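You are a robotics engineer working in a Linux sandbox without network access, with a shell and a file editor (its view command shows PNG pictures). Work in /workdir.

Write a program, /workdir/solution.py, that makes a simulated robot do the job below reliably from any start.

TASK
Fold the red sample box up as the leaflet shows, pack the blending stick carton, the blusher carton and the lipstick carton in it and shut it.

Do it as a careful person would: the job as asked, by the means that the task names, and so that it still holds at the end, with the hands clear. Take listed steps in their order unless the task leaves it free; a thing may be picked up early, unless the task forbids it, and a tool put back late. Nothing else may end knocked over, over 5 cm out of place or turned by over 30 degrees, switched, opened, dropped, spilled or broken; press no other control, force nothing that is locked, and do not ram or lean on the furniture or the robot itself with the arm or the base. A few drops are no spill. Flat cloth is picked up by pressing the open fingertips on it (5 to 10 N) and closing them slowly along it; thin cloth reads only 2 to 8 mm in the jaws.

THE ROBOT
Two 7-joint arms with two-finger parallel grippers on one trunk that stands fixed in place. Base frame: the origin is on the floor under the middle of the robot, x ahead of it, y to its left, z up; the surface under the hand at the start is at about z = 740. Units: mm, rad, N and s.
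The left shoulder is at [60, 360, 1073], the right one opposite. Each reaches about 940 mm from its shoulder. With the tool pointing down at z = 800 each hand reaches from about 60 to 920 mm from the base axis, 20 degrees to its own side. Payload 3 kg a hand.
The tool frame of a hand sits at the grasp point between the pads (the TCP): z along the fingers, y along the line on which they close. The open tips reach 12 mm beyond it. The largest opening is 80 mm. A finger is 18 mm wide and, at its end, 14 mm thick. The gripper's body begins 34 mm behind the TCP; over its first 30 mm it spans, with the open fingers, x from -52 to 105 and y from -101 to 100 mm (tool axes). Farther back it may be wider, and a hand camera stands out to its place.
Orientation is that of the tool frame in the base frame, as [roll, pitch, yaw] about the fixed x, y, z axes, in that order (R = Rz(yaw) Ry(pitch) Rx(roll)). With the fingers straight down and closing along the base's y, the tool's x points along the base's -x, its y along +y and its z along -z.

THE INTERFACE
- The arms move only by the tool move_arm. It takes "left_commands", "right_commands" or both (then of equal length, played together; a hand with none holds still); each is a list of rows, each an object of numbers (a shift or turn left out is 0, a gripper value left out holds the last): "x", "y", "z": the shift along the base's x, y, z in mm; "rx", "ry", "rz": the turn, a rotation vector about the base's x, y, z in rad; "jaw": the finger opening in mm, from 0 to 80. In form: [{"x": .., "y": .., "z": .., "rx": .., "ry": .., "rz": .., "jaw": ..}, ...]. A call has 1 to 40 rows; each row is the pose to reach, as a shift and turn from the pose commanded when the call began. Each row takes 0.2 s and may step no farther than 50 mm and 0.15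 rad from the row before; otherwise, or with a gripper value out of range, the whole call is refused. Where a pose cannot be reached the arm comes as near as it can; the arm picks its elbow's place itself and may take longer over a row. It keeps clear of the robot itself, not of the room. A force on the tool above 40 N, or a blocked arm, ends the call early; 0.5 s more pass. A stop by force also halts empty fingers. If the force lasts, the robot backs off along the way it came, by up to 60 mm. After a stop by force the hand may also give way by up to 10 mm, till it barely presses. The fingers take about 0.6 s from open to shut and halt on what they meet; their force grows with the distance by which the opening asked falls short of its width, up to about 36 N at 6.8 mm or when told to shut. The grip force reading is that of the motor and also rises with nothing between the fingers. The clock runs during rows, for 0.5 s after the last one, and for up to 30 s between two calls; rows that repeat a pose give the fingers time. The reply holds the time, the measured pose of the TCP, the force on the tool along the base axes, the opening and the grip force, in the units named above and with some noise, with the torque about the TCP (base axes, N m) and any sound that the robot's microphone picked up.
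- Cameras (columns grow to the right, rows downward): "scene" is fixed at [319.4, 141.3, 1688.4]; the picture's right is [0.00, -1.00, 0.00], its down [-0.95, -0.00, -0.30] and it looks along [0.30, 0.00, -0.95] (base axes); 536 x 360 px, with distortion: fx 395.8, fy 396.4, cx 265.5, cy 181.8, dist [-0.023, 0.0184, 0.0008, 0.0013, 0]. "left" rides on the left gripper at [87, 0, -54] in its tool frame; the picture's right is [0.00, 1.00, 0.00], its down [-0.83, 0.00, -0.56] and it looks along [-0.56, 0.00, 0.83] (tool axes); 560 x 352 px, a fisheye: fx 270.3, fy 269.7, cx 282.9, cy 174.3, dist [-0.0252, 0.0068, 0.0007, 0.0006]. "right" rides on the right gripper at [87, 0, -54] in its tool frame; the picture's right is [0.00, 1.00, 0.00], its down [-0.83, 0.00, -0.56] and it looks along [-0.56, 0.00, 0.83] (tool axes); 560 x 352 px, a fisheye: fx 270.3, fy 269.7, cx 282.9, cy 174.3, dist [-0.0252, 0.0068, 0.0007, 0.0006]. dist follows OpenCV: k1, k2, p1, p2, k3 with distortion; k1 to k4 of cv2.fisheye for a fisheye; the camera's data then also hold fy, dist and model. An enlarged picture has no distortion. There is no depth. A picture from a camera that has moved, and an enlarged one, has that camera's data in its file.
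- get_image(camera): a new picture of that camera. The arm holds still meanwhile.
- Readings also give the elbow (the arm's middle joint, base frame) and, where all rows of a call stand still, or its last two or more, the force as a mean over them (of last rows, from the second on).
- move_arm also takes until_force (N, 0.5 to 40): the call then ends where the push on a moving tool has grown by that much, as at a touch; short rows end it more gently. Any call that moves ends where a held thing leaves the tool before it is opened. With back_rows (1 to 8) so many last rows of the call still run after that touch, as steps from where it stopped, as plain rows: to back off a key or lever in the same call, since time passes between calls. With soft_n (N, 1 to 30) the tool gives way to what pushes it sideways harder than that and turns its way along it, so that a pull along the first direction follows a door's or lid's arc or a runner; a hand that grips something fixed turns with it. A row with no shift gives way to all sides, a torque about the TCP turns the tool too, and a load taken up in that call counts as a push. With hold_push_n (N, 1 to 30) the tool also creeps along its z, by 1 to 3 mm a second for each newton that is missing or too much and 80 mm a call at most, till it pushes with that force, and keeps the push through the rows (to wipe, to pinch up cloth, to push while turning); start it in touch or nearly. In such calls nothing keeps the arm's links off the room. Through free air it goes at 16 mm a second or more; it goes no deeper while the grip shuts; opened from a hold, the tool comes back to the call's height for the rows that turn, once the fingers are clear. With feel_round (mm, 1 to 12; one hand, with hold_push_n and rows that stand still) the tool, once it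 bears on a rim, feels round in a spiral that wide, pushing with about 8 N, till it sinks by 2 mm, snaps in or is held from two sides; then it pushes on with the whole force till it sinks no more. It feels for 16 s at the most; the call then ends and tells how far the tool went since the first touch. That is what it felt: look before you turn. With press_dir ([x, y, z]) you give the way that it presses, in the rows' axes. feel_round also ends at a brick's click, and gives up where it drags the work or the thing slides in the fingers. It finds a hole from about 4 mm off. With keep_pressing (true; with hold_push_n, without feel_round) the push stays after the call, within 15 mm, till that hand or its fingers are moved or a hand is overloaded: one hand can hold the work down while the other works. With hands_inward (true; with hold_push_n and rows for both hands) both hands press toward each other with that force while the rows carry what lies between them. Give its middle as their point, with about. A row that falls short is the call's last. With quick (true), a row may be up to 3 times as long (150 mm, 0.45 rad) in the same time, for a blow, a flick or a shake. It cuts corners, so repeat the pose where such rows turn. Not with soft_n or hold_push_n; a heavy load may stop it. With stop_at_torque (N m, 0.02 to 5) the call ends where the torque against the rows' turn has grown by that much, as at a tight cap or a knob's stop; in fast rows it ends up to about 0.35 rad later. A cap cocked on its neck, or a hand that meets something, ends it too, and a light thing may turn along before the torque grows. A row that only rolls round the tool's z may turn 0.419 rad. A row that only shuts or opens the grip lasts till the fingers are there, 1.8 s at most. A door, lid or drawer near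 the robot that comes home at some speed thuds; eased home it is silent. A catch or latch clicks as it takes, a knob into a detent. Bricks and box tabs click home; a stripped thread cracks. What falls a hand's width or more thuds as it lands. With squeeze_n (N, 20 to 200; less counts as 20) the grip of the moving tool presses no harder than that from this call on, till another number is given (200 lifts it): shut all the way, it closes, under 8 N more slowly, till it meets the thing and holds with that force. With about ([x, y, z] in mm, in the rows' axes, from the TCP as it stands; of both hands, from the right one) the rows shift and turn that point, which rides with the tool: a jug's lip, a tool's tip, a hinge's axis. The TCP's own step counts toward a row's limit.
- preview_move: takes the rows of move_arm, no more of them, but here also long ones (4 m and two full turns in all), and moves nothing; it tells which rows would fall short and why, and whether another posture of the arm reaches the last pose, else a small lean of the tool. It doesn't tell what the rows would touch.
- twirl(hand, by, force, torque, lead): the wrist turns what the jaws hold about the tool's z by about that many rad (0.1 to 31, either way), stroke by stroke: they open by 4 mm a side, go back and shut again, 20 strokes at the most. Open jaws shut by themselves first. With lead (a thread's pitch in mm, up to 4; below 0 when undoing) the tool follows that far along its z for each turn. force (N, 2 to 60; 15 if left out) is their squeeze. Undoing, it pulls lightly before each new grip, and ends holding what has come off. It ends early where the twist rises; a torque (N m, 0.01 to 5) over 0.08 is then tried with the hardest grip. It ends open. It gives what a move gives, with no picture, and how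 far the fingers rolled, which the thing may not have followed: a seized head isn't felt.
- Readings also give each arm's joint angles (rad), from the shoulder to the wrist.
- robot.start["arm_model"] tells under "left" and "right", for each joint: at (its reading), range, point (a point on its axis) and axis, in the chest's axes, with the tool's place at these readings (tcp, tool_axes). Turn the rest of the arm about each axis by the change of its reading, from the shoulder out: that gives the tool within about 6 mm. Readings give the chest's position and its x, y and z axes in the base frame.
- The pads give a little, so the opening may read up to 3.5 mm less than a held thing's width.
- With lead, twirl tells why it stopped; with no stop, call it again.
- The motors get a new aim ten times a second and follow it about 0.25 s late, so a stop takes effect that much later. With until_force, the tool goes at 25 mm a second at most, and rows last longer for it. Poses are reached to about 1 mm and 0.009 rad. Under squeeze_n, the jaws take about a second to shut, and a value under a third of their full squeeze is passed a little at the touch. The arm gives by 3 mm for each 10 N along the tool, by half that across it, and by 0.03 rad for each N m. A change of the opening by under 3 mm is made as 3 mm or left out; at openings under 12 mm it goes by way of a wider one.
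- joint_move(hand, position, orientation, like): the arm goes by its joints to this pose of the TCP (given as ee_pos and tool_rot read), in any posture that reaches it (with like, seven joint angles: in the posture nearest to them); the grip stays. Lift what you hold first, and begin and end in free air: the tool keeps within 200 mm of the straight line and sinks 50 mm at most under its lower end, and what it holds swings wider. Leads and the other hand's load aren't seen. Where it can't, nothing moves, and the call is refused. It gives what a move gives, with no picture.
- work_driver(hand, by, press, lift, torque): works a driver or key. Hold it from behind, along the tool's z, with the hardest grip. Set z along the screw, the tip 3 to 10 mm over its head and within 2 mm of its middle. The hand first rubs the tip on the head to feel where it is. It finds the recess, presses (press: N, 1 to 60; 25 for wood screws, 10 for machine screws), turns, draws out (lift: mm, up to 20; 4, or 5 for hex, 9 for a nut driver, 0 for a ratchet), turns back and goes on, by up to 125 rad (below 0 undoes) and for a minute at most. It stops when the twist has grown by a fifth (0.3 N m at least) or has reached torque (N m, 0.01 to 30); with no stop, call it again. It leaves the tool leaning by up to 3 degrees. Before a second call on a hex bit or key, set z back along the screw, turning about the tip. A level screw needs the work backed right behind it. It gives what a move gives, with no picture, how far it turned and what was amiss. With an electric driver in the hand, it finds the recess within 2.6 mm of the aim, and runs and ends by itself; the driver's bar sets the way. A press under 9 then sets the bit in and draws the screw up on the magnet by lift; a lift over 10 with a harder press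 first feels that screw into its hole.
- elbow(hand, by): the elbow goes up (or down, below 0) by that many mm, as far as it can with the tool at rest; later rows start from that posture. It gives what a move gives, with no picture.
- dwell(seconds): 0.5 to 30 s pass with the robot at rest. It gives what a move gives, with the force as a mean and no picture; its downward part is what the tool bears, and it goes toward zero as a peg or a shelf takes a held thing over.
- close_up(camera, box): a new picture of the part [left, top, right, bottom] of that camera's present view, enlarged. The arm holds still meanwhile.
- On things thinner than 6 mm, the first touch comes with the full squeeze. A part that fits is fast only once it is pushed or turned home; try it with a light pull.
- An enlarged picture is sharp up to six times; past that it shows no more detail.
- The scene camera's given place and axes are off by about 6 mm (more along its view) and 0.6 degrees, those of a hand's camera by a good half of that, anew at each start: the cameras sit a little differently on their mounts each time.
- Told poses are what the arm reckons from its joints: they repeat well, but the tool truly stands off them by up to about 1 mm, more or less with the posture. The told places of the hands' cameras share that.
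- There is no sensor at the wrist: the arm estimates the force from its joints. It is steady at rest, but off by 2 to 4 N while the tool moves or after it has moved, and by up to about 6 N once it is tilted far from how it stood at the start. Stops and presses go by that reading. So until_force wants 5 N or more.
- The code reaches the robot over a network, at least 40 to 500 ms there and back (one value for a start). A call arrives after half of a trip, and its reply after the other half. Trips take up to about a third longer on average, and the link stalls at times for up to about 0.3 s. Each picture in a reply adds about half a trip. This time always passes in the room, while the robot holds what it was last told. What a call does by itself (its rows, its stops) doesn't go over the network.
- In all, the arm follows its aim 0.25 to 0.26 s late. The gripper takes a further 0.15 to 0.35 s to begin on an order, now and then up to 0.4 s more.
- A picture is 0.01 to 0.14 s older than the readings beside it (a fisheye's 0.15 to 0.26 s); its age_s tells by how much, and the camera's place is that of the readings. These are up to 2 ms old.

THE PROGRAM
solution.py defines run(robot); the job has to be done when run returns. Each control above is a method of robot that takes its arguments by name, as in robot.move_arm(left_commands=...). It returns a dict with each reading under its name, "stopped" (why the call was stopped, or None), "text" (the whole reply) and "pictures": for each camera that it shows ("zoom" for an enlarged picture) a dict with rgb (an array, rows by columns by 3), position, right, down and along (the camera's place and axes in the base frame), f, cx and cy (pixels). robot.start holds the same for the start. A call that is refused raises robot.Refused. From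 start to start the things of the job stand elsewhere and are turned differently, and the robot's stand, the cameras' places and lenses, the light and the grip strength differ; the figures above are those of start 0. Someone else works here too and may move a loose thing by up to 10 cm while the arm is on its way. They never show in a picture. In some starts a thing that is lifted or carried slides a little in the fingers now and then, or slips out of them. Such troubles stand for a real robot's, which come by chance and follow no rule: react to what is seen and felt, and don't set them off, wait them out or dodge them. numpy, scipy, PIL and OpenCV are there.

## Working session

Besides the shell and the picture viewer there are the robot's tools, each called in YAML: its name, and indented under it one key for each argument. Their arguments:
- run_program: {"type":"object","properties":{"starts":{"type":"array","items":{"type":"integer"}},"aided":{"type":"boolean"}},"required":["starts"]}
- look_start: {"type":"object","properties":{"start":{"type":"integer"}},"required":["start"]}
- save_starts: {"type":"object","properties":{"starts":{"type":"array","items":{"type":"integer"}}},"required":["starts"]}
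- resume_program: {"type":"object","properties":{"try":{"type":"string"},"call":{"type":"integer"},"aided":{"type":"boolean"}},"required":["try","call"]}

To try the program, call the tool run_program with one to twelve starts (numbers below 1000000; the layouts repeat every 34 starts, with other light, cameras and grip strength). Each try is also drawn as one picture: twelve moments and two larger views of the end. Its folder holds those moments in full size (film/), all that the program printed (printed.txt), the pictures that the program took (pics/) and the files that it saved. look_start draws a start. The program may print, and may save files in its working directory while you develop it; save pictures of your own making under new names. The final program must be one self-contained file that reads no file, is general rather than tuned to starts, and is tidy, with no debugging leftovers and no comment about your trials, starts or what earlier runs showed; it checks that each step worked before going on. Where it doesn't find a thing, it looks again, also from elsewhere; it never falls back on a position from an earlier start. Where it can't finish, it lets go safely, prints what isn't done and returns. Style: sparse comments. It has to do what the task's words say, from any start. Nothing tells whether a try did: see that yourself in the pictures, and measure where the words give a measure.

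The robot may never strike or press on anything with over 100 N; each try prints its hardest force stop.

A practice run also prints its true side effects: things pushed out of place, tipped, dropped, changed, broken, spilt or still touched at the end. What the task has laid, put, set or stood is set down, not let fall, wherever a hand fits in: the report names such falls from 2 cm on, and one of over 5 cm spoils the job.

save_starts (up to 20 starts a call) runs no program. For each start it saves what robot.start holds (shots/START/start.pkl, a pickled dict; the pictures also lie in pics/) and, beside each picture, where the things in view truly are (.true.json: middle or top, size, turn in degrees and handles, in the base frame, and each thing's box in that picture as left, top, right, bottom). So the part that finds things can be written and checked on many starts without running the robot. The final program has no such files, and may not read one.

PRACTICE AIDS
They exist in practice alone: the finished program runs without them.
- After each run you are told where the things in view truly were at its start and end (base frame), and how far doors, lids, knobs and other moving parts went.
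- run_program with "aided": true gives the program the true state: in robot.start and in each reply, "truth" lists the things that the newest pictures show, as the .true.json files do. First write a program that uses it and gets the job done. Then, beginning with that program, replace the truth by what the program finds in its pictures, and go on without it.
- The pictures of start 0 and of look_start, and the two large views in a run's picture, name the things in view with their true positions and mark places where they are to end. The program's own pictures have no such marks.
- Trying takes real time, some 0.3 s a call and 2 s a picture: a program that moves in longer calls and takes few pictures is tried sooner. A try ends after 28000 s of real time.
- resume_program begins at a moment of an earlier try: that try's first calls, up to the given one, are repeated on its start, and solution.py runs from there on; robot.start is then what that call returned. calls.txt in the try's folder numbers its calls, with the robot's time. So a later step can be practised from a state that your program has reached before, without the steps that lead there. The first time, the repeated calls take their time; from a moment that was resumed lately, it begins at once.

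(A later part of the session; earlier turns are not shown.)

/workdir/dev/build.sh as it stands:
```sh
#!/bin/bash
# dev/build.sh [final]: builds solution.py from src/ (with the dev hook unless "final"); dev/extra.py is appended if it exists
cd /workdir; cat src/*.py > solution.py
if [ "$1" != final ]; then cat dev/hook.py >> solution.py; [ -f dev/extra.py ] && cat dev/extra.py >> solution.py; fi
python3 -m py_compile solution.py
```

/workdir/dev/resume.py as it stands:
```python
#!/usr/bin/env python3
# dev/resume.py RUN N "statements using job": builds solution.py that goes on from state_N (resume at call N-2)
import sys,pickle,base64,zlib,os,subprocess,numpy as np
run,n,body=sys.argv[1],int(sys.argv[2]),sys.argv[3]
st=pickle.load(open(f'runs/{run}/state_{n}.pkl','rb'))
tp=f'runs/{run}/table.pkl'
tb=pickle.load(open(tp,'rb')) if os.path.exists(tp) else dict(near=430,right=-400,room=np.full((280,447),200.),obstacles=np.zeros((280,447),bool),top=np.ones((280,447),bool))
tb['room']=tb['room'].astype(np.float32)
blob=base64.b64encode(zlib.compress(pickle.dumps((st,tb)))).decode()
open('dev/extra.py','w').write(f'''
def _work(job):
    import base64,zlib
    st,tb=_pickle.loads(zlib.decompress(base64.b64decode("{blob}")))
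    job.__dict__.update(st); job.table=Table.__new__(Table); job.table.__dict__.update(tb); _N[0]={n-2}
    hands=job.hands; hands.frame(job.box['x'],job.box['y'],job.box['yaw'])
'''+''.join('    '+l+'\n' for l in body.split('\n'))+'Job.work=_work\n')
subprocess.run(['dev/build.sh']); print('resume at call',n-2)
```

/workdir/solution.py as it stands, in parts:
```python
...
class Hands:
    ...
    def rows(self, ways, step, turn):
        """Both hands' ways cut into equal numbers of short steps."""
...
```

```bash
cd /workdir
cat > dev/lg.py <<'EOF'
#!/usr/bin/env python3
import sys,json,numpy as np
run,a,b=sys.argv[1],int(sys.argv[2]),int(sys.argv[3]); hands=sys.argv[4].split(','); keys=sys.argv[5].split(',') if len(sys.argv)>5 else []
def sh(n): return (''.join(w[0] for w in n[14:].split()) or 'box') if n.startswith('red sample box') else n
for l in open(f'runs/{run}/log.jsonl'):
    r=json.loads(l)
    if not a<=r['n']<=b or r['control']=='get_image': continue
    o,A=np.array(r['o']),np.array(r['A']); s=f"{r['n']} {r['tag'].split(':')[1]} t{r['clock']:.0f}"
    for h in hands:
        h={'r':'right','l':'left'}[h]; p=(np.array(r[h+'_ee_pos'])-o)@A; f=np.array(r[h+'_wrist_force'])@A
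        s+=f" {h[0]}({p[0]:.1f},{p[1]:.1f},{p[2]:.1f}) F({f[0]:.0f},{f[1]:.0f},{f[2]:.0f}) w{r[h+'_gripper_width']:.1f}"+(f" g{r[h+'_grasp_force']:.0f}" if r[h+'_grasp_force']>1 else '')
    t=r['truth']; t=t['things'] if isinstance(t,dict) else t; T={sh(x['name']):x for x in t or []}
    for k in keys:
        if k not in T: continue
        if k=='box': c=(np.array(T[k]['centre'])-o)@A; s+=f" box({c[0]:.0f},{c[1]:.0f},{c[2]:.0f},{T[k]['yaw']:.0f})"+(f"t{T[k]['tilt']}" if T[k]['tilt'] else '')
        else: s+=f" {k}={T[k].get('now')}"
    print(s+(' STOP' if r['stopped'] else ''))
EOF
chmod +x dev/lg.py
for r in "053_start0 99 112" "053_start0 119 130" "053_start23 139 152" "053_start23 172 185" "053_start23 212 225" "053_start23 285 298" "053_start5 145 158"; do echo $r; dev/lg.py $r l box,rs,ls | grep -E " (6[0-9][0-9]) " | sed -n 3,9p | cut -c1-110; done; grep -n "def fold_over" -A16 solution.py | cut -c1-60
```

```text
053_start0 99 112
101 687 t153 l(110.6,32.1,68.1) F(-0,1,0) w60.1 box(2,1,1,1) rs=0.1 ls=0.1
102 687 t154 l(110.5,31.5,68.6) F(-2,-0,-0) w60.1 box(2,1,1,1) rs=0.1 ls=0.1
103 668 t155 l(109.0,32.2,20.2) F(-1,0,2) w60.1 box(2,1,1,1) rs=0.1 ls=0.1
104 671 t163 l(95.5,32.4,32.9) F(-1,1,-1) w60.1 box(1,2,1,2) rs=-0.0 ls=0.1
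105 672 t164 l(110.0,31.9,19.8) F(-1,-0,1) w60.1 box(1,2,1,2) rs=0.0 ls=0.1
106 673 t170 l(81.4,32.5,46.8) F(0,1,0) w60.1 box(-0,3,1,3) rs=8.7 ls=0.1
107 674 t175 l(31.6,32.4,29.2) F(-0,-1,1) w60.1 box(-0,3,1,3) rs=8.7 ls=0.1
053_start0 119 130
121 687 t202 l(110.3,31.8,68.1) F(-0,1,-0) w60.1 box(2,1,1,3) rs=8.7 ls=0.1
122 687 t203 l(110.3,32.1,68.7) F(-1,1,-0) w60.1 box(2,1,1,3) rs=8.7 ls=0.1
123 668 t204 l(108.8,32.0,19.9) F(-1,0,0) w60.1 box(2,1,1,3) rs=8.7 ls=0.1
124 673 t210 l(82.5,33.2,46.6) F(3,2,-1) w60.5 g2 box(1,2,1,3) rs=62.8 ls=0.1
125 674 t215 l(35.7,31.9,35.6) F(8,0,14) w60.9 g3 box(1,2,1,3) rs=143.0 ls=0.1
126 675 t224 l(34.1,32.2,33.6) F(6,0,11) w60.5 g2 box(1,2,1,3) rs=147.6 ls=0.2
127 676 t226 l(95.1,32.0,86.6) F(-1,0,-1) w60.1 box(1,2,1,3) rs=87.1 ls=0.2
053_start23 139 152
141 687 t222 l(110.4,32.3,68.7) F(-0,-1,0) w60.0 box(0,0,1,2) rs=0.1 ls=0.1
142 687 t224 l(110.4,32.5,68.9) F(1,-0,-1) w60.0 box(0,0,1,2) rs=0.1 ls=0.1
143 668 t225 l(108.6,31.8,19.3) F(-1,-0,0) w60.0 box(0,1,1,2) rs=0.1 ls=0.1
144 671 t233 l(96.2,32.0,33.0) F(1,-0,-1) w60.0 box(-1,1,1,3) rs=-0.0 ls=0.1
145 672 t234 l(109.5,31.5,19.4) F(0,1,-1) w60.0 box(-1,1,1,3) rs=-0.0 ls=0.1
146 673 t241 l(81.7,32.4,47.0) F(-0,-1,-0) w60.0 box(-2,2,1,4) rs=4.1 ls=0.1
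147 674 t245 l(31.2,32.3,29.0) F(-0,-2,-0) w60.0 box(-2,2,1,4) rs=4.1 ls=0.1
053_start23 172 185
174 687 t294 l(111.0,32.2,69.2) F(0,-1,-1) w59.9 box(-0,0,1,1) rs=4.1 ls=0.1
175 687 t295 l(111.0,32.4,68.7) F(-0,-1,-0) w59.9 box(1,0,1,1) rs=4.1 ls=0.1
176 668 t297 l(109.1,32.0,19.9) F(-1,-0,-1) w59.9 box(1,0,1,1) rs=4.1 ls=0.1
177 671 t304 l(98.1,34.1,32.6) F(6,1,-1) w61.2 g3 box(-0,1,1,2) rs=30.0 ls=0.1
178 672 t306 l(109.7,31.5,19.8) F(-0,-1,0) w59.9 box(-0,1,1,2) rs=9.7 ls=0.1
179 673 t312 l(81.9,31.8,46.3) F(3,-2,-2) w60.4 g2 box(-0,1,1,2) rs=61.7 ls=0.1
180 674 t317 l(35.0,31.7,36.2) F(4,1,11) w60.7 g2 box(-0,1,1,2) rs=141.2 ls=0.1
053_start23 212 225
214 687 t399 l(-111.3,32.2,69.0) F(-0,0,-1) w59.5 box(0,1,1,2) rs=85.9 ls=0.0
215 687 t400 l(-111.6,32.4,68.6) F(-1,-0,-2) w59.5 box(0,1,1,2) rs=85.9 ls=0.0
216 668 t401 l(-109.4,32.2,19.4) F(-1,0,0) w59.5 box(0,1,1,2) rs=85.9 ls=0.0
217 671 t408 l(-96.4,31.5,32.5) F(-1,0,-1) w59.5 box(2,1,1,1) rs=85.9 ls=0.0
218 672 t410 l(-111.0,32.0,19.8) F(-1,1,-2) w59.5 box(2,1,1,1) rs=85.9 ls=0.0
219 673 t416 l(-82.3,31.9,46.9) F(-1,-0,-1) w59.5 box(2,1,1,1) rs=85.9 ls=-0.1
220 674 t421 l(-32.5,31.8,28.6) F(-1,-1,0) w59.5 box(2,1,1,1) rs=85.9 ls=-0.1
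053_start23 285 298
287 687 t573 l(-111.0,32.3,68.6) F(-0,1,-1) w59.8 box(1,1,1,-1) rs=85.8 ls=0.0
288 687 t574 l(-110.8,31.9,68.7) F(-1,1,-1) w59.8 box(1,1,1,-1) rs=85.8 ls=0.0
289 668 t575 l(-109.6,31.9,19.6) F(-2,1,-1) w59.8 box(1,1,1,-1) rs=85.8 ls=0.0
290 671 t582 l(-96.7,31.8,32.4) F(-1,0,-2) w59.8 box(3,1,1,-1) rs=85.8 ls=-0.1
291 672 t584 l(-110.6,31.8,19.3) F(-0,-0,0) w59.8 box(3,1,1,-1) rs=85.8 ls=-0.1
292 673 t590 l(-84.1,31.8,46.9) F(-7,3,1) w61.1 g3 box(4,2,1,-2) rs=85.8 ls=53.1
293 674 t595 l(-32.9,31.9,33.4) F(-9,4,17) w61.6 g4 box(4,2,1,-2) rs=85.8 ls=144.5
053_start5 145 158
147 687 t249 l(-111.7,32.3,68.3) F(0,0,0) w59.7 box(1,1,1,0) rs=86.5 ls=0.0
148 687 t250 l(-111.5,31.8,68.4) F(2,-0,0) w59.7 box(1,1,1,0) rs=86.5 ls=0.0
149 668 t251 l(-109.8,31.7,19.2) F(-0,-2,2) w59.7 box(1,1,1,0) rs=86.5 ls=0.0
150 671 t258 l(-98.4,32.8,31.4) F(-5,1,-1) w60.2 g2 box(2,1,1,-1) rs=86.5 ls=24.2
151 672 t260 l(-110.6,31.5,19.7) F(1,-1,2) w59.7 box(2,1,1,-1) rs=86.5 ls=5.8
152 673 t266 l(-82.9,32.5,46.1) F(-3,2,-1) w60.2 g1 box(3,2,1,-1) rs=86.5 ls=56.3
153 674 t270 l(-33.4,31.7,34.4) F(-7,2,16) w60.5 g3 box(3,2,1,-1) rs=86.5 ls=143.0
663:def fold_over(hands, hand, at, length, now, peak):
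664-    """Raises a panel by its edge with one pad and lays 
665-    def edge(angle, r=length, push=0, below=0):
666-        return at((r - push) * cos(angle) + 1.4 * sin(an
667-
668-    hands.one(hand, at(length + 4, 6), step=25)
669-    if now < 8:
670-        # Friction lifts the edge until it slips; it the
671-        hands.one(hand, at(length + 4, -2), at(length - 
672-        hands.one(hand, at(length + 7, length * sin(26))
673-    hands.one(hand, at(length + 4, 0), at(length - 6, 0)
674-    hands.one(hand, *[edge(a, length - 10) for a in np.a
675-    hands.wait(8)
676-    hands.one(hand, at(8, length - 7), at(length - 10, l
677-
678-
679-def side_up(hands, box, s, peak):
```

```bash
cd /workdir && for r in "053_start13 274 286" "053_start0 280 289" "053_start23 410 420" "053_start5 257 268"; do echo $r; dev/lg.py $r r box,fw,wt,iw | cut -c1-120; done; grep -n "def roll_inner_wall" solution.py
```

```text
053_start13 274 286
274 790 t468 r(-0.2,-75.9,72.1) F(2,-0,0) w39.7 box(1,-2,2,0)t1 fw=84.8 wt=36.0 iw=2.0
275 791 t470 r(-0.3,-60.6,60.2) F(2,-1,3) w39.7 box(1,-2,1,0) fw=90.7 wt=50.0 iw=6.1
276 792 t471 r(0.0,-55.0,45.1) F(1,-0,8) w40.3 g1 box(1,-2,1,0) fw=90.8 wt=81.2 iw=10.8
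277 793 t474 r(0.3,-52.7,39.3) F(1,3,4) w29.1 g5 box(1,-3,1,0) fw=89.1 wt=97.4 iw=21.2 STOP
278 793 t475 r(0.4,-53.1,36.4) F(1,1,10) w28.5 g2 box(1,-3,1,0) fw=89.3 wt=98.4 iw=28.2
279 794 t477 r(0.4,-52.7,35.6) F(1,1,9) w28.5 g3 box(1,-3,1,0) fw=90.1 wt=98.6 iw=29.2
280 795 t481 r(0.9,-45.4,22.1) F(-0,1,7) w28.2 g2 box(1,-3,1,0) fw=90.6 wt=98.7 iw=52.7
281 796 t483 r(0.8,-53.0,22.0) F(-1,2,4) w16.6 g26 box(2,-4,2,0) fw=89.7 wt=75.8 iw=92.0
282 798 t485 r(0.3,-52.8,21.3) F(0,0,2) w9.0 g34 box(1,0,2,0) fw=89.9 wt=71.8 iw=108.4
283 802 t487 r(0.3,-53.0,20.2) F(-0,1,-0) w49.6 box(1,-1,2,0) fw=89.7 wt=70.1 iw=108.0
284 803 t488 r(-0.4,-53.5,79.8) F(1,2,-0) w49.6 box(1,-1,2,0) fw=89.7 wt=70.1 iw=108.0
285 995 t489 r(-0.6,-53.8,188.1) F(0,2,-2) w49.6 box(1,-1,2,0) fw=89.7 wt=70.1 iw=108.0
286 1006 t492 r(0.4,-95.0,199.2) F(2,2,-0) w79.7 box(1,-1,2,0) fw=89.7 wt=70.1 iw=108.0
053_start0 280 289
280 792 t518 r(0.0,-53.8,45.2) F(-0,-0,8) w40.5 g1 box(2,-0,1,0) fw=90.5 wt=83.0 iw=8.8
281 793 t520 r(0.1,-51.8,36.2) F(1,-0,12) w28.6 g2 box(2,-0,1,0) fw=89.0 wt=98.2 iw=29.2
282 794 t522 r(-0.1,-51.7,35.6) F(1,1,9) w28.6 g2 box(2,-0,1,0) fw=89.5 wt=98.1 iw=30.9
283 795 t527 r(0.6,-45.5,23.7) F(1,-4,7) w27.5 g3 box(2,-1,1,0) fw=89.9 wt=98.2 iw=52.9
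284 796 t529 r(1.0,-52.2,23.3) F(2,2,2) w9.0 g36 box(1,2,2,0) fw=89.9 wt=70.6 iw=109.6
285 798 t531 r(0.6,-52.5,23.2) F(3,-1,3) w9.0 g36 box(1,2,2,0) fw=89.9 wt=71.8 iw=108.4
286 802 t534 r(0.6,-52.7,23.2) F(2,-2,-0) w50.2 box(2,1,2,0) fw=89.5 wt=75.9 iw=102.8
287 803 t535 r(-0.3,-52.7,81.7) F(1,-2,-2) w50.2 box(2,1,2,0) fw=89.5 wt=76.2 iw=102.6
288 995 t536 r(-0.7,-53.3,189.7) F(1,-1,-2) w50.2 box(2,1,2,0) fw=89.5 wt=76.2 iw=102.6
289 1006 t539 r(-0.1,-95.6,200.3) F(1,1,-1) w80.1 box(2,1,2,0) fw=89.5 wt=76.2 iw=102.6
053_start23 410 420
410 792 t819 r(0.0,-54.3,44.9) F(-0,1,6) w40.7 box(0,-0,1,-1) fw=90.6 wt=83.4 iw=9.0
411 793 t821 r(0.3,-51.4,37.3) F(-2,2,9) w29.3 g3 box(0,-0,1,-1) fw=90.1 wt=98.5 iw=24.2
412 794 t823 r(0.5,-51.0,36.1) F(-1,2,8) w29.3 g2 box(0,-0,1,-1) fw=90.6 wt=98.8 iw=26.4
413 795 t828 r(0.6,-45.6,23.7) F(-1,-0,4) w28.4 g3 box(0,-1,1,-1) fw=90.3 wt=98.0 iw=51.4 STOP
414 795 t829 r(0.7,-45.1,23.1) F(-2,-1,6) w28.6 g2 box(0,-1,1,-1) fw=90.3 wt=98.0 iw=52.0
415 796 t831 r(0.3,-51.3,22.6) F(-1,2,5) w19.8 g18 box(-1,-2,2,-1) fw=88.8 wt=85.3 iw=77.9
416 798 t834 r(0.4,-51.9,22.3) F(1,3,3) w9.1 g23 box(0,2,1,-1) fw=89.9 wt=72.2 iw=108.0
417 802 t836 r(0.3,-52.2,21.1) F(1,2,0) w49.9 box(0,1,2,-1) fw=89.4 wt=78.6 iw=100.2
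418 803 t837 r(-0.2,-52.1,81.0) F(-0,2,2) w49.9 box(0,1,2,-1) fw=89.4 wt=78.9 iw=100.0
419 995 t839 r(-0.1,-53.0,189.9) F(-1,1,1) w49.9 box(0,1,2,-1) fw=89.4 wt=78.9 iw=100.0
420 1006 t842 r(0.1,-94.4,200.7) F(1,1,1) w79.9 box(0,1,2,-1) fw=89.4 wt=78.9 iw=100.0
053_start5 257 268
257 792 t470 r(-0.1,-53.8,44.0) F(-0,-0,6) w40.5 g2 box(1,-1,1,0) fw=90.7 wt=84.4 iw=9.1
258 793 t473 r(0.2,-54.8,37.4) F(0,1,5) w28.9 box(1,-1,1,0) fw=88.1 wt=96.5 iw=33.2 STOP
259 793 t475 r(0.6,-53.1,33.5) F(-1,-3,8) w27.8 g3 box(1,-1,1,0) fw=88.5 wt=97.1 iw=37.9
260 794 t477 r(0.6,-52.8,33.4) F(-2,-2,8) w27.8 g3 box(1,-1,1,0) fw=88.6 wt=97.1 iw=37.8
261 795 t481 r(0.8,-44.3,27.4) F(-0,-2,2) w27.5 g3 box(1,1,2,0) fw=88.5 wt=97.5 iw=51.5 STOP
262 795 t482 r(0.6,-45.0,23.8) F(-1,-2,7) w27.3 g2 box(0,0,1,0) fw=88.7 wt=97.8 iw=54.3
263 796 t485 r(0.1,-52.0,22.5) F(-3,-3,14) w8.9 g37 box(-1,2,2,0) fw=89.9 wt=71.7 iw=108.5
264 798 t487 r(0.3,-52.2,22.4) F(1,-2,8) w8.9 g38 box(-1,2,2,0) fw=89.9 wt=72.5 iw=107.7
265 802 t490 r(-0.1,-52.6,22.5) F(1,-1,1) w50.0 box(-1,1,1,0) fw=89.5 wt=76.3 iw=102.5
266 803 t491 r(-0.4,-53.0,80.2) F(-0,-1,1) w50.0 box(-1,1,1,0) fw=89.5 wt=76.5 iw=102.3
267 995 t492 r(-0.8,-52.6,189.6) F(-1,-1,0) w50.0 box(-1,1,1,0) fw=89.5 wt=76.5 iw=102.3
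268 1006 t495 r(-0.9,-94.8,200.0) F(-1,-1,1) w79.9 box(-1,1,1,0) fw=89.5 wt=76.5 iw=102.3
776:def roll_inner_wall(hands, box):
```

```bash
cd /workdir && for r in "053_start0 509 535" "053_start5 505 520"; do echo $r; dev/lg.py $r r,l box,bw,l,lf | sed 's/ w0\.[0-9]//g; s/ w-0\.[0-9]//g; s/ g[0-9]*//g'| cut -c1-150; done; grep -n "def shut_lid" solution.py
```

```text
053_start0 509 535
509 884 t960 r(0.1,-67.4,92.7) F(2,-0,1) w49.9 l(-1.1,185.1,214.9) F(-1,0,1) w80.1 box(0,-0,1,-3) bw=50.0 lf=57.9
510 884 t961 r(0.3,-67.7,93.2) F(-1,-1,2) w29.9 l(-0.9,185.3,214.7) F(-1,0,0) w80.1 box(0,-0,1,-3) bw=50.0 lf=57.9
511 885 t962 r(-0.1,-67.2,60.6) F(1,-1,2) l(-1.0,185.3,214.8) F(-0,-1,0) w80.1 box(0,-0,1,-3) bw=50.0 lf=57.9
512 886 t964 r(0.7,-67.9,51.7) F(-1,-3,17) l(-1.2,185.1,214.9) F(-0,-1,0) w80.1 box(0,-0,1,-3) bw=49.8 lf=57.9
513 916 t967 r(0.9,-68.3,51.2) F(-2,-5,16) l(-0.3,159.6,71.0) F(-2,1,1) w29.9 box(0,-0,1,-3) bw=49.8 l=33.2 lf=57.9
514 916 t968 r(0.9,-68.3,51.2) F(-2,-5,16) l(-0.8,159.5,71.4) F(-2,-1,1) w4.0 box(0,-0,1,-3) bw=49.8 l=33.2 lf=57.9
515 917 t969 r(1.0,-68.4,51.2) F(-1,-2,16) l(0.6,114.3,41.3) F(-2,1,1) box(0,-0,1,-3) bw=49.8 l=33.2
516 918 t973 r(1.2,-68.7,50.9) F(-1,-4,15) l(0.3,66.1,55.5) F(-2,8,2) box(0,-0,2,-3)t1 bw=90.6 l=41.6 lf=57.9
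517 919 t974 r(1.2,-68.6,50.9) F(0,-3,16) l(0.7,67.7,52.7) F(-2,1,15) box(0,-0,1,-3) bw=90.6 l=46.4 lf=57.9
518 920 t977 r(-0.4,-125.0,98.6) F(-0,-1,-0) l(0.9,68.1,52.2) F(-1,2,15) box(1,-0,1,-3) bw=90.6 l=44.8 lf=57.9
519 921 t979 r(0.8,-33.9,143.1) F(1,-1,0) l(1.0,68.3,51.7) F(-2,2,14) box(1,-0,1,-3) bw=90.6 l=42.8 lf=57.9
520 922 t982 r(0.4,-56.4,104.5) F(1,-1,3) l(1.0,67.8,50.9) F(-1,1,12) box(1,-1,1,-3) bw=90.6 l=55.8 lf=65.2
521 924 t987 r(-0.3,-54.1,59.1) F(2,-6,1) l(1.2,63.3,56.3) F(-3,8,15) box(1,-1,1,-3) bw=90.6 l=73.6 lf=110.6
522 926 t990 r(0.4,-73.1,98.8) F(1,-0,-2) l(1.4,63.0,57.0) F(-2,6,15) box(2,-2,1,-3) bw=90.7 l=55.1 lf=62.7
523 927 t992 r(0.0,-30.3,99.0) F(2,-6,-1) l(1.6,63.3,57.2) F(-2,8,17) box(2,-3,1,-3) bw=90.6 l=43.4 lf=137.9
524 928 t996 r(0.2,-35.3,56.1) F(-1,-2,4) l(1.7,62.7,56.8) F(-1,6,15) box(2,-3,1,-3) bw=90.5 l=48.6 lf=124.5
525 929 t1001 r(-0.0,-35.8,55.8) F(1,-2,3) l(1.7,62.5,56.8) F(-1,5,15) box(2,-4,1,-3) bw=90.5 l=48.9 lf=124.3
526 930 t1004 r(0.1,-35.4,94.7) F(2,-2,-2) l(0.2,62.1,50.3) F(-1,1,1) box(2,-14,16,-3)t15 bw=67.4 l=49.5 lf=128.0
527 931 t1007 r(0.1,-35.3,95.4) F(2,-2,-3) l(0.1,62.6,89.8) F(-2,1,-2) box(2,-15,16,-3)t15 bw=67.0 l=49.5 lf=128.1
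528 995 t1008 r(0.9,-35.6,189.3) F(2,-1,-1) l(0.7,62.8,189.0) F(-1,1,0) box(3,43,70,-3)t76 bw=31.0 l=24.0 lf=128.2
529 1006 t1009 r(0.3,-95.1,200.6) F(2,2,-0) w79.4 l(-0.6,185.3,214.4) F(-0,-1,-1) w80.1 box(14,56,1,-8) bw=38.8 l=29.6 lf=72.6
530 1007 t1010 r(0.4,-94.9,200.5) F(1,1,1) w79.4 l(-0.3,185.2,214.4) F(-0,-1,-0) w80.1 box(14,56,1,-8) bw=38.8 l=29.6 lf=72.6
533 1006 t1015 r(29.8,-95.4,260.5) F(2,-2,-2) w79.4 l(30.4,185.5,275.1) F(-2,0,-1) w80.1 box(14,56,1,-8) bw=38.8 l=29.6 lf=72.6
534 1007 t1016 r(29.7,-95.3,260.3) F(2,-2,-2) w79.4 l(30.2,185.4,274.8) F(-2,1,-1) w80.1 box(14,56,1,-8) bw=38.8 l=29.6 lf=72.6
053_start5 505 520
505 916 t941 r(-0.3,-67.9,52.6) F(-3,-3,18) l(-0.6,159.7,71.3) F(1,-0,2) w35.1 box(1,-0,1,-1) bw=49.9 l=33.0 lf=58.5
506 916 t942 r(-0.2,-67.9,52.6) F(-2,-2,18) l(0.2,159.3,72.0) F(0,-1,3) w10.0 box(1,-0,1,-1) bw=49.9 l=33.0 lf=58.5
507 917 t943 r(-0.2,-68.0,52.5) F(-2,-2,18) l(-0.3,114.6,41.1) F(-0,0,2) box(1,-0,2,-1) bw=49.8 l=33.0
508 918 t947 r(0.1,-68.5,52.2) F(-3,-5,17) l(-0.1,65.6,56.1) F(-2,6,2) box(1,-0,2,-1)t1 bw=90.7 l=42.9 lf=58.5
509 919 t948 r(-0.1,-67.9,52.4) F(-2,-3,18) l(0.3,66.9,53.2) F(-1,1,16) box(1,-0,1,-1) bw=90.6 l=46.8 lf=58.5
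510 920 t951 r(-0.7,-126.0,98.4) F(-1,0,2) l(0.6,66.7,53.1) F(-1,1,16) box(1,-0,1,-1) bw=90.6 l=46.4 lf=58.5
511 921 t953 r(-0.3,-34.0,142.8) F(1,-1,1) l(0.7,66.6,53.0) F(0,1,16) box(1,-1,1,-1) bw=90.6 l=46.3 lf=58.5
512 922 t956 r(-0.2,-56.7,104.9) F(1,-2,2) l(0.8,66.5,52.3) F(1,0,14) box(1,-1,1,-1) bw=90.5 l=55.6 lf=64.9
513 924 t961 r(0.2,-53.9,59.1) F(-1,-4,2) l(0.9,62.0,56.8) F(0,4,16) box(1,-1,1,-1) bw=90.6 l=74.0 lf=110.7
514 926 t964 r(-0.4,-73.3,99.9) F(1,-1,1) l(0.7,61.6,56.8) F(0,2,16) box(1,-1,1,-1) bw=90.6 l=72.9 lf=98.8
515 927 t966 r(-0.6,-29.6,97.8) F(-1,-1,-0) l(0.6,61.3,56.8) F(0,2,16) box(1,-1,1,-1) bw=90.6 l=72.9 lf=98.8
516 928 t970 r(-0.1,-34.9,56.0) F(2,0,4) l(0.9,60.7,56.2) F(-1,-0,13) box(1,-2,1,-1) bw=90.6 l=91.8 lf=88.5
517 929 t976 r(-0.2,-34.9,55.6) F(2,-0,2) l(0.9,60.7,56.4) F(-1,-0,14) box(1,-2,1,-1) bw=90.5 l=92.1 lf=88.2
518 930 t978 r(-0.3,-35.1,95.0) F(0,-1,2) l(1.0,60.7,56.4) F(-1,0,14) box(1,-2,1,-1) bw=90.3 l=92.2 lf=88.1
519 931 t981 r(-0.2,-34.9,94.9) F(0,-1,0) l(0.4,62.5,90.0) F(-0,-2,1) box(1,-2,1,-1) bw=87.0 l=92.9 lf=86.5
520 995 t982 r(-0.6,-35.2,190.6) F(-1,-1,-1) l(0.1,62.7,190.1) F(-0,-1,2) box(1,-2,1,-1) bw=87.0 l=92.9 lf=86.5
902:def shut_lid(hands, box):
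```

```bash
cd /workdir && for r in "053_start0 548 560" "053_start0 572 581"; do echo $r; dev/lg.py $r r,l box,bw,l,lf | sed 's/ w0\.[0-9]//g; s/ w-0\.[0-9]//g; s/ g[0-9]*//g'| cut -c1-150; done; for r in "053_start13 292 294" "053_start0 295 297" "053_start23 426 428" ; do echo $r; dev/lg.py $r r box,fw,wt,iw | cut -c1-120; done;  dev/lg.py 053_start13 300 336 r fw,wt,iw | awk '{print $1,$2,$(NF-2),$(NF-1),$NF}' | uniq -f2 | head -12
```

```text
053_start0 548 560
548 918 t1041 r(0.5,-68.0,52.0) F(2,-3,16) l(0.4,65.5,55.4) F(-3,5,0) box(1,0,2,-8) bw=90.6 l=43.9 lf=72.5
549 919 t1042 r(0.5,-68.0,52.0) F(2,-4,16) l(0.5,67.5,52.8) F(-1,-0,16) box(1,0,1,-8) bw=90.6 l=47.3 lf=72.5
550 920 t1045 r(0.1,-125.5,98.5) F(0,-1,1) l(1.1,68.0,52.1) F(-2,0,15) box(1,0,1,-8) bw=90.6 l=47.2 lf=72.5
551 921 t1047 r(-0.3,-33.8,143.0) F(2,-3,-1) l(1.2,68.0,52.0) F(-2,0,15) box(1,-1,1,-8) bw=90.5 l=47.2 lf=72.5
552 922 t1050 r(0.1,-57.0,104.4) F(1,-1,0) l(0.9,67.9,51.4) F(-1,0,13) box(1,-1,1,-8) bw=90.6 l=52.6 lf=73.5
553 924 t1055 r(0.1,-53.2,59.9) F(1,-3,2) l(0.9,63.2,56.8) F(-2,8,16) box(1,-2,1,-9) bw=90.6 l=58.8 lf=105.2
554 926 t1058 r(0.0,-73.5,99.1) F(1,-3,-3) l(1.3,62.6,57.1) F(-0,5,16) box(1,-3,1,-9) bw=90.6 l=56.8 lf=72.6
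555 927 t1060 r(0.3,-30.2,98.9) F(1,-5,-0) l(1.4,63.1,57.5) F(-1,7,16) box(1,-3,1,-9) bw=90.6 l=42.5 lf=136.3
556 928 t1064 r(0.2,-35.5,56.1) F(1,-3,2) l(1.5,62.5,57.2) F(0,5,16) box(1,-3,1,-9) bw=90.6 l=49.1 lf=124.5
557 929 t1069 r(0.2,-35.5,56.3) F(2,-3,3) l(1.4,62.3,57.2) F(0,5,16) box(2,-4,1,-8) bw=90.5 l=49.0 lf=124.8
558 930 t1072 r(0.3,-35.1,95.4) F(1,0,-1) l(0.5,63.3,53.5) F(-1,5,9) box(2,-13,1,-9) bw=79.7 l=34.2 lf=77.3
559 931 t1074 r(0.5,-35.1,95.3) F(2,1,-2) l(-0.4,63.2,90.1) F(-2,0,-0) box(1,-25,1,-8) bw=56.0 l=40.3 lf=77.2
560 995 t1076 r(0.5,-35.2,190.4) F(1,-0,-1) l(0.3,63.4,189.8) F(-0,1,-0) box(1,-25,1,-8) bw=51.2 l=38.5 lf=77.2
053_start0 572 581
572 918 t1096 r(0.3,-68.3,51.6) F(2,-2,16) l(0.1,65.5,55.6) F(-4,6,0) box(2,-0,2,-8) bw=90.6 l=45.9 lf=77.2
573 919 t1098 r(0.4,-68.2,51.6) F(3,-1,15) l(0.5,67.2,53.2) F(-3,2,18) box(2,-0,1,-8) bw=90.6 l=46.8 lf=77.2
574 920 t1100 r(0.3,-125.7,98.5) F(2,-1,0) l(0.8,67.2,52.7) F(-2,1,16) box(2,-0,1,-8) bw=90.6 l=47.0 lf=77.2
575 921 t1103 r(-0.3,-33.8,142.6) F(0,-2,0) l(0.9,67.2,52.5) F(-3,2,17) box(2,-0,1,-8) bw=90.6 l=47.0 lf=77.2
576 922 t1106 r(0.7,-56.4,104.6) F(3,-1,1) l(1.1,66.9,52.2) F(-2,1,16) box(2,-1,1,-8) bw=90.5 l=50.9 lf=77.6
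577 924 t1111 r(0.2,-53.3,59.1) F(0,-2,1) l(0.9,62.8,57.3) F(-3,6,18) box(2,-1,1,-9) bw=90.6 l=65.0 lf=109.4
578 926 t1114 r(-0.3,-72.7,99.4) F(2,-0,-2) l(1.0,62.3,57.4) F(-2,5,17) box(2,-2,1,-9) bw=90.6 l=63.8 lf=77.1
579 927 t1116 r(1.0,-37.4,101.8) F(-4,-27,11) l(1.4,72.0,56.4) F(-6,25,20) box(3,-1,8,-8)t7 bw=84.4 l=74.2 lf=77.1
580 928 t1117 r(3.0,-41.6,93.6) F(3,-3,0) l(3.1,72.2,57.7) F(0,1,3) box(4,4,1,-8) bw=84.3 l=73.5 lf=63.3 STOP
581 1024 t1120 r(2.7,-50.7,153.7) F(2,-3,-2) l(2.1,81.8,115.6) F(-1,1,1) box(3,1,1,-8) bw=55.9 l=44.3 lf=68.4
053_start13 292 294
292 809 t499 r(-0.8,-51.1,65.4) F(1,2,1) w0.0 g18 box(0,-2,2,0) fw=89.7 wt=70.1 iw=108.0
293 810 t500 r(0.4,-50.8,61.5) F(-1,1,21) w0.0 g18 box(0,-2,1,0) fw=89.7 wt=70.3 iw=107.8
294 712 t503 r(0.5,-50.8,61.5) F(-1,1,21) w0.0 g18 box(0,-2,1,0) fw=89.6 wt=70.4 iw=107.4
053_start0 295 297
295 809 t548 r(-0.1,-50.9,64.5) F(2,-0,1) w0.0 g26 box(1,0,2,0) fw=89.5 wt=76.2 iw=102.6
296 810 t549 r(0.1,-50.9,60.4) F(-3,-3,20) w0.0 g26 box(1,0,1,0) fw=89.8 wt=80.9 iw=98.0
297 712 t552 r(0.2,-51.0,60.4) F(-1,-1,20) w0.0 g25 box(1,0,1,0) fw=89.6 wt=80.9 iw=98.0
053_start23 426 428
426 809 t850 r(-0.1,-51.1,65.5) F(-1,2,0) w0.0 g18 box(1,-0,2,-1) fw=89.4 wt=78.9 iw=100.0
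427 810 t852 r(-0.2,-50.7,60.1) F(-5,-0,19) w0.0 g18 box(1,-0,1,-1) fw=90.1 wt=80.9 iw=98.0
428 712 t854 r(0.0,-50.6,60.1) F(-4,0,19) w0.0 g18 box(1,-0,1,-1) fw=90.2 wt=80.9 iw=98.0
300 812 fw=89.4 wt=70.8 iw=105.7
309 810 fw=89.5 wt=70.9 iw=105.4
310 712 fw=89.4 wt=71.0 iw=105.0
311 712 fw=89.4 wt=71.0 iw=104.9
312 713 fw=89.4 wt=71.0 iw=104.7
313 714 fw=89.3 wt=71.1 iw=104.1
314 715 fw=89.3 wt=71.1 iw=103.8
315 716 fw=89.3 wt=71.1 iw=103.6
316 812 fw=89.3 wt=70.8 iw=103.8
325 660 fw=89.3 wt=70.7 iw=103.7
326 821 F(0,2,-0) w59.8 iw=61.7
327 821 F(1,2,0) w59.8 iw=61.7
```

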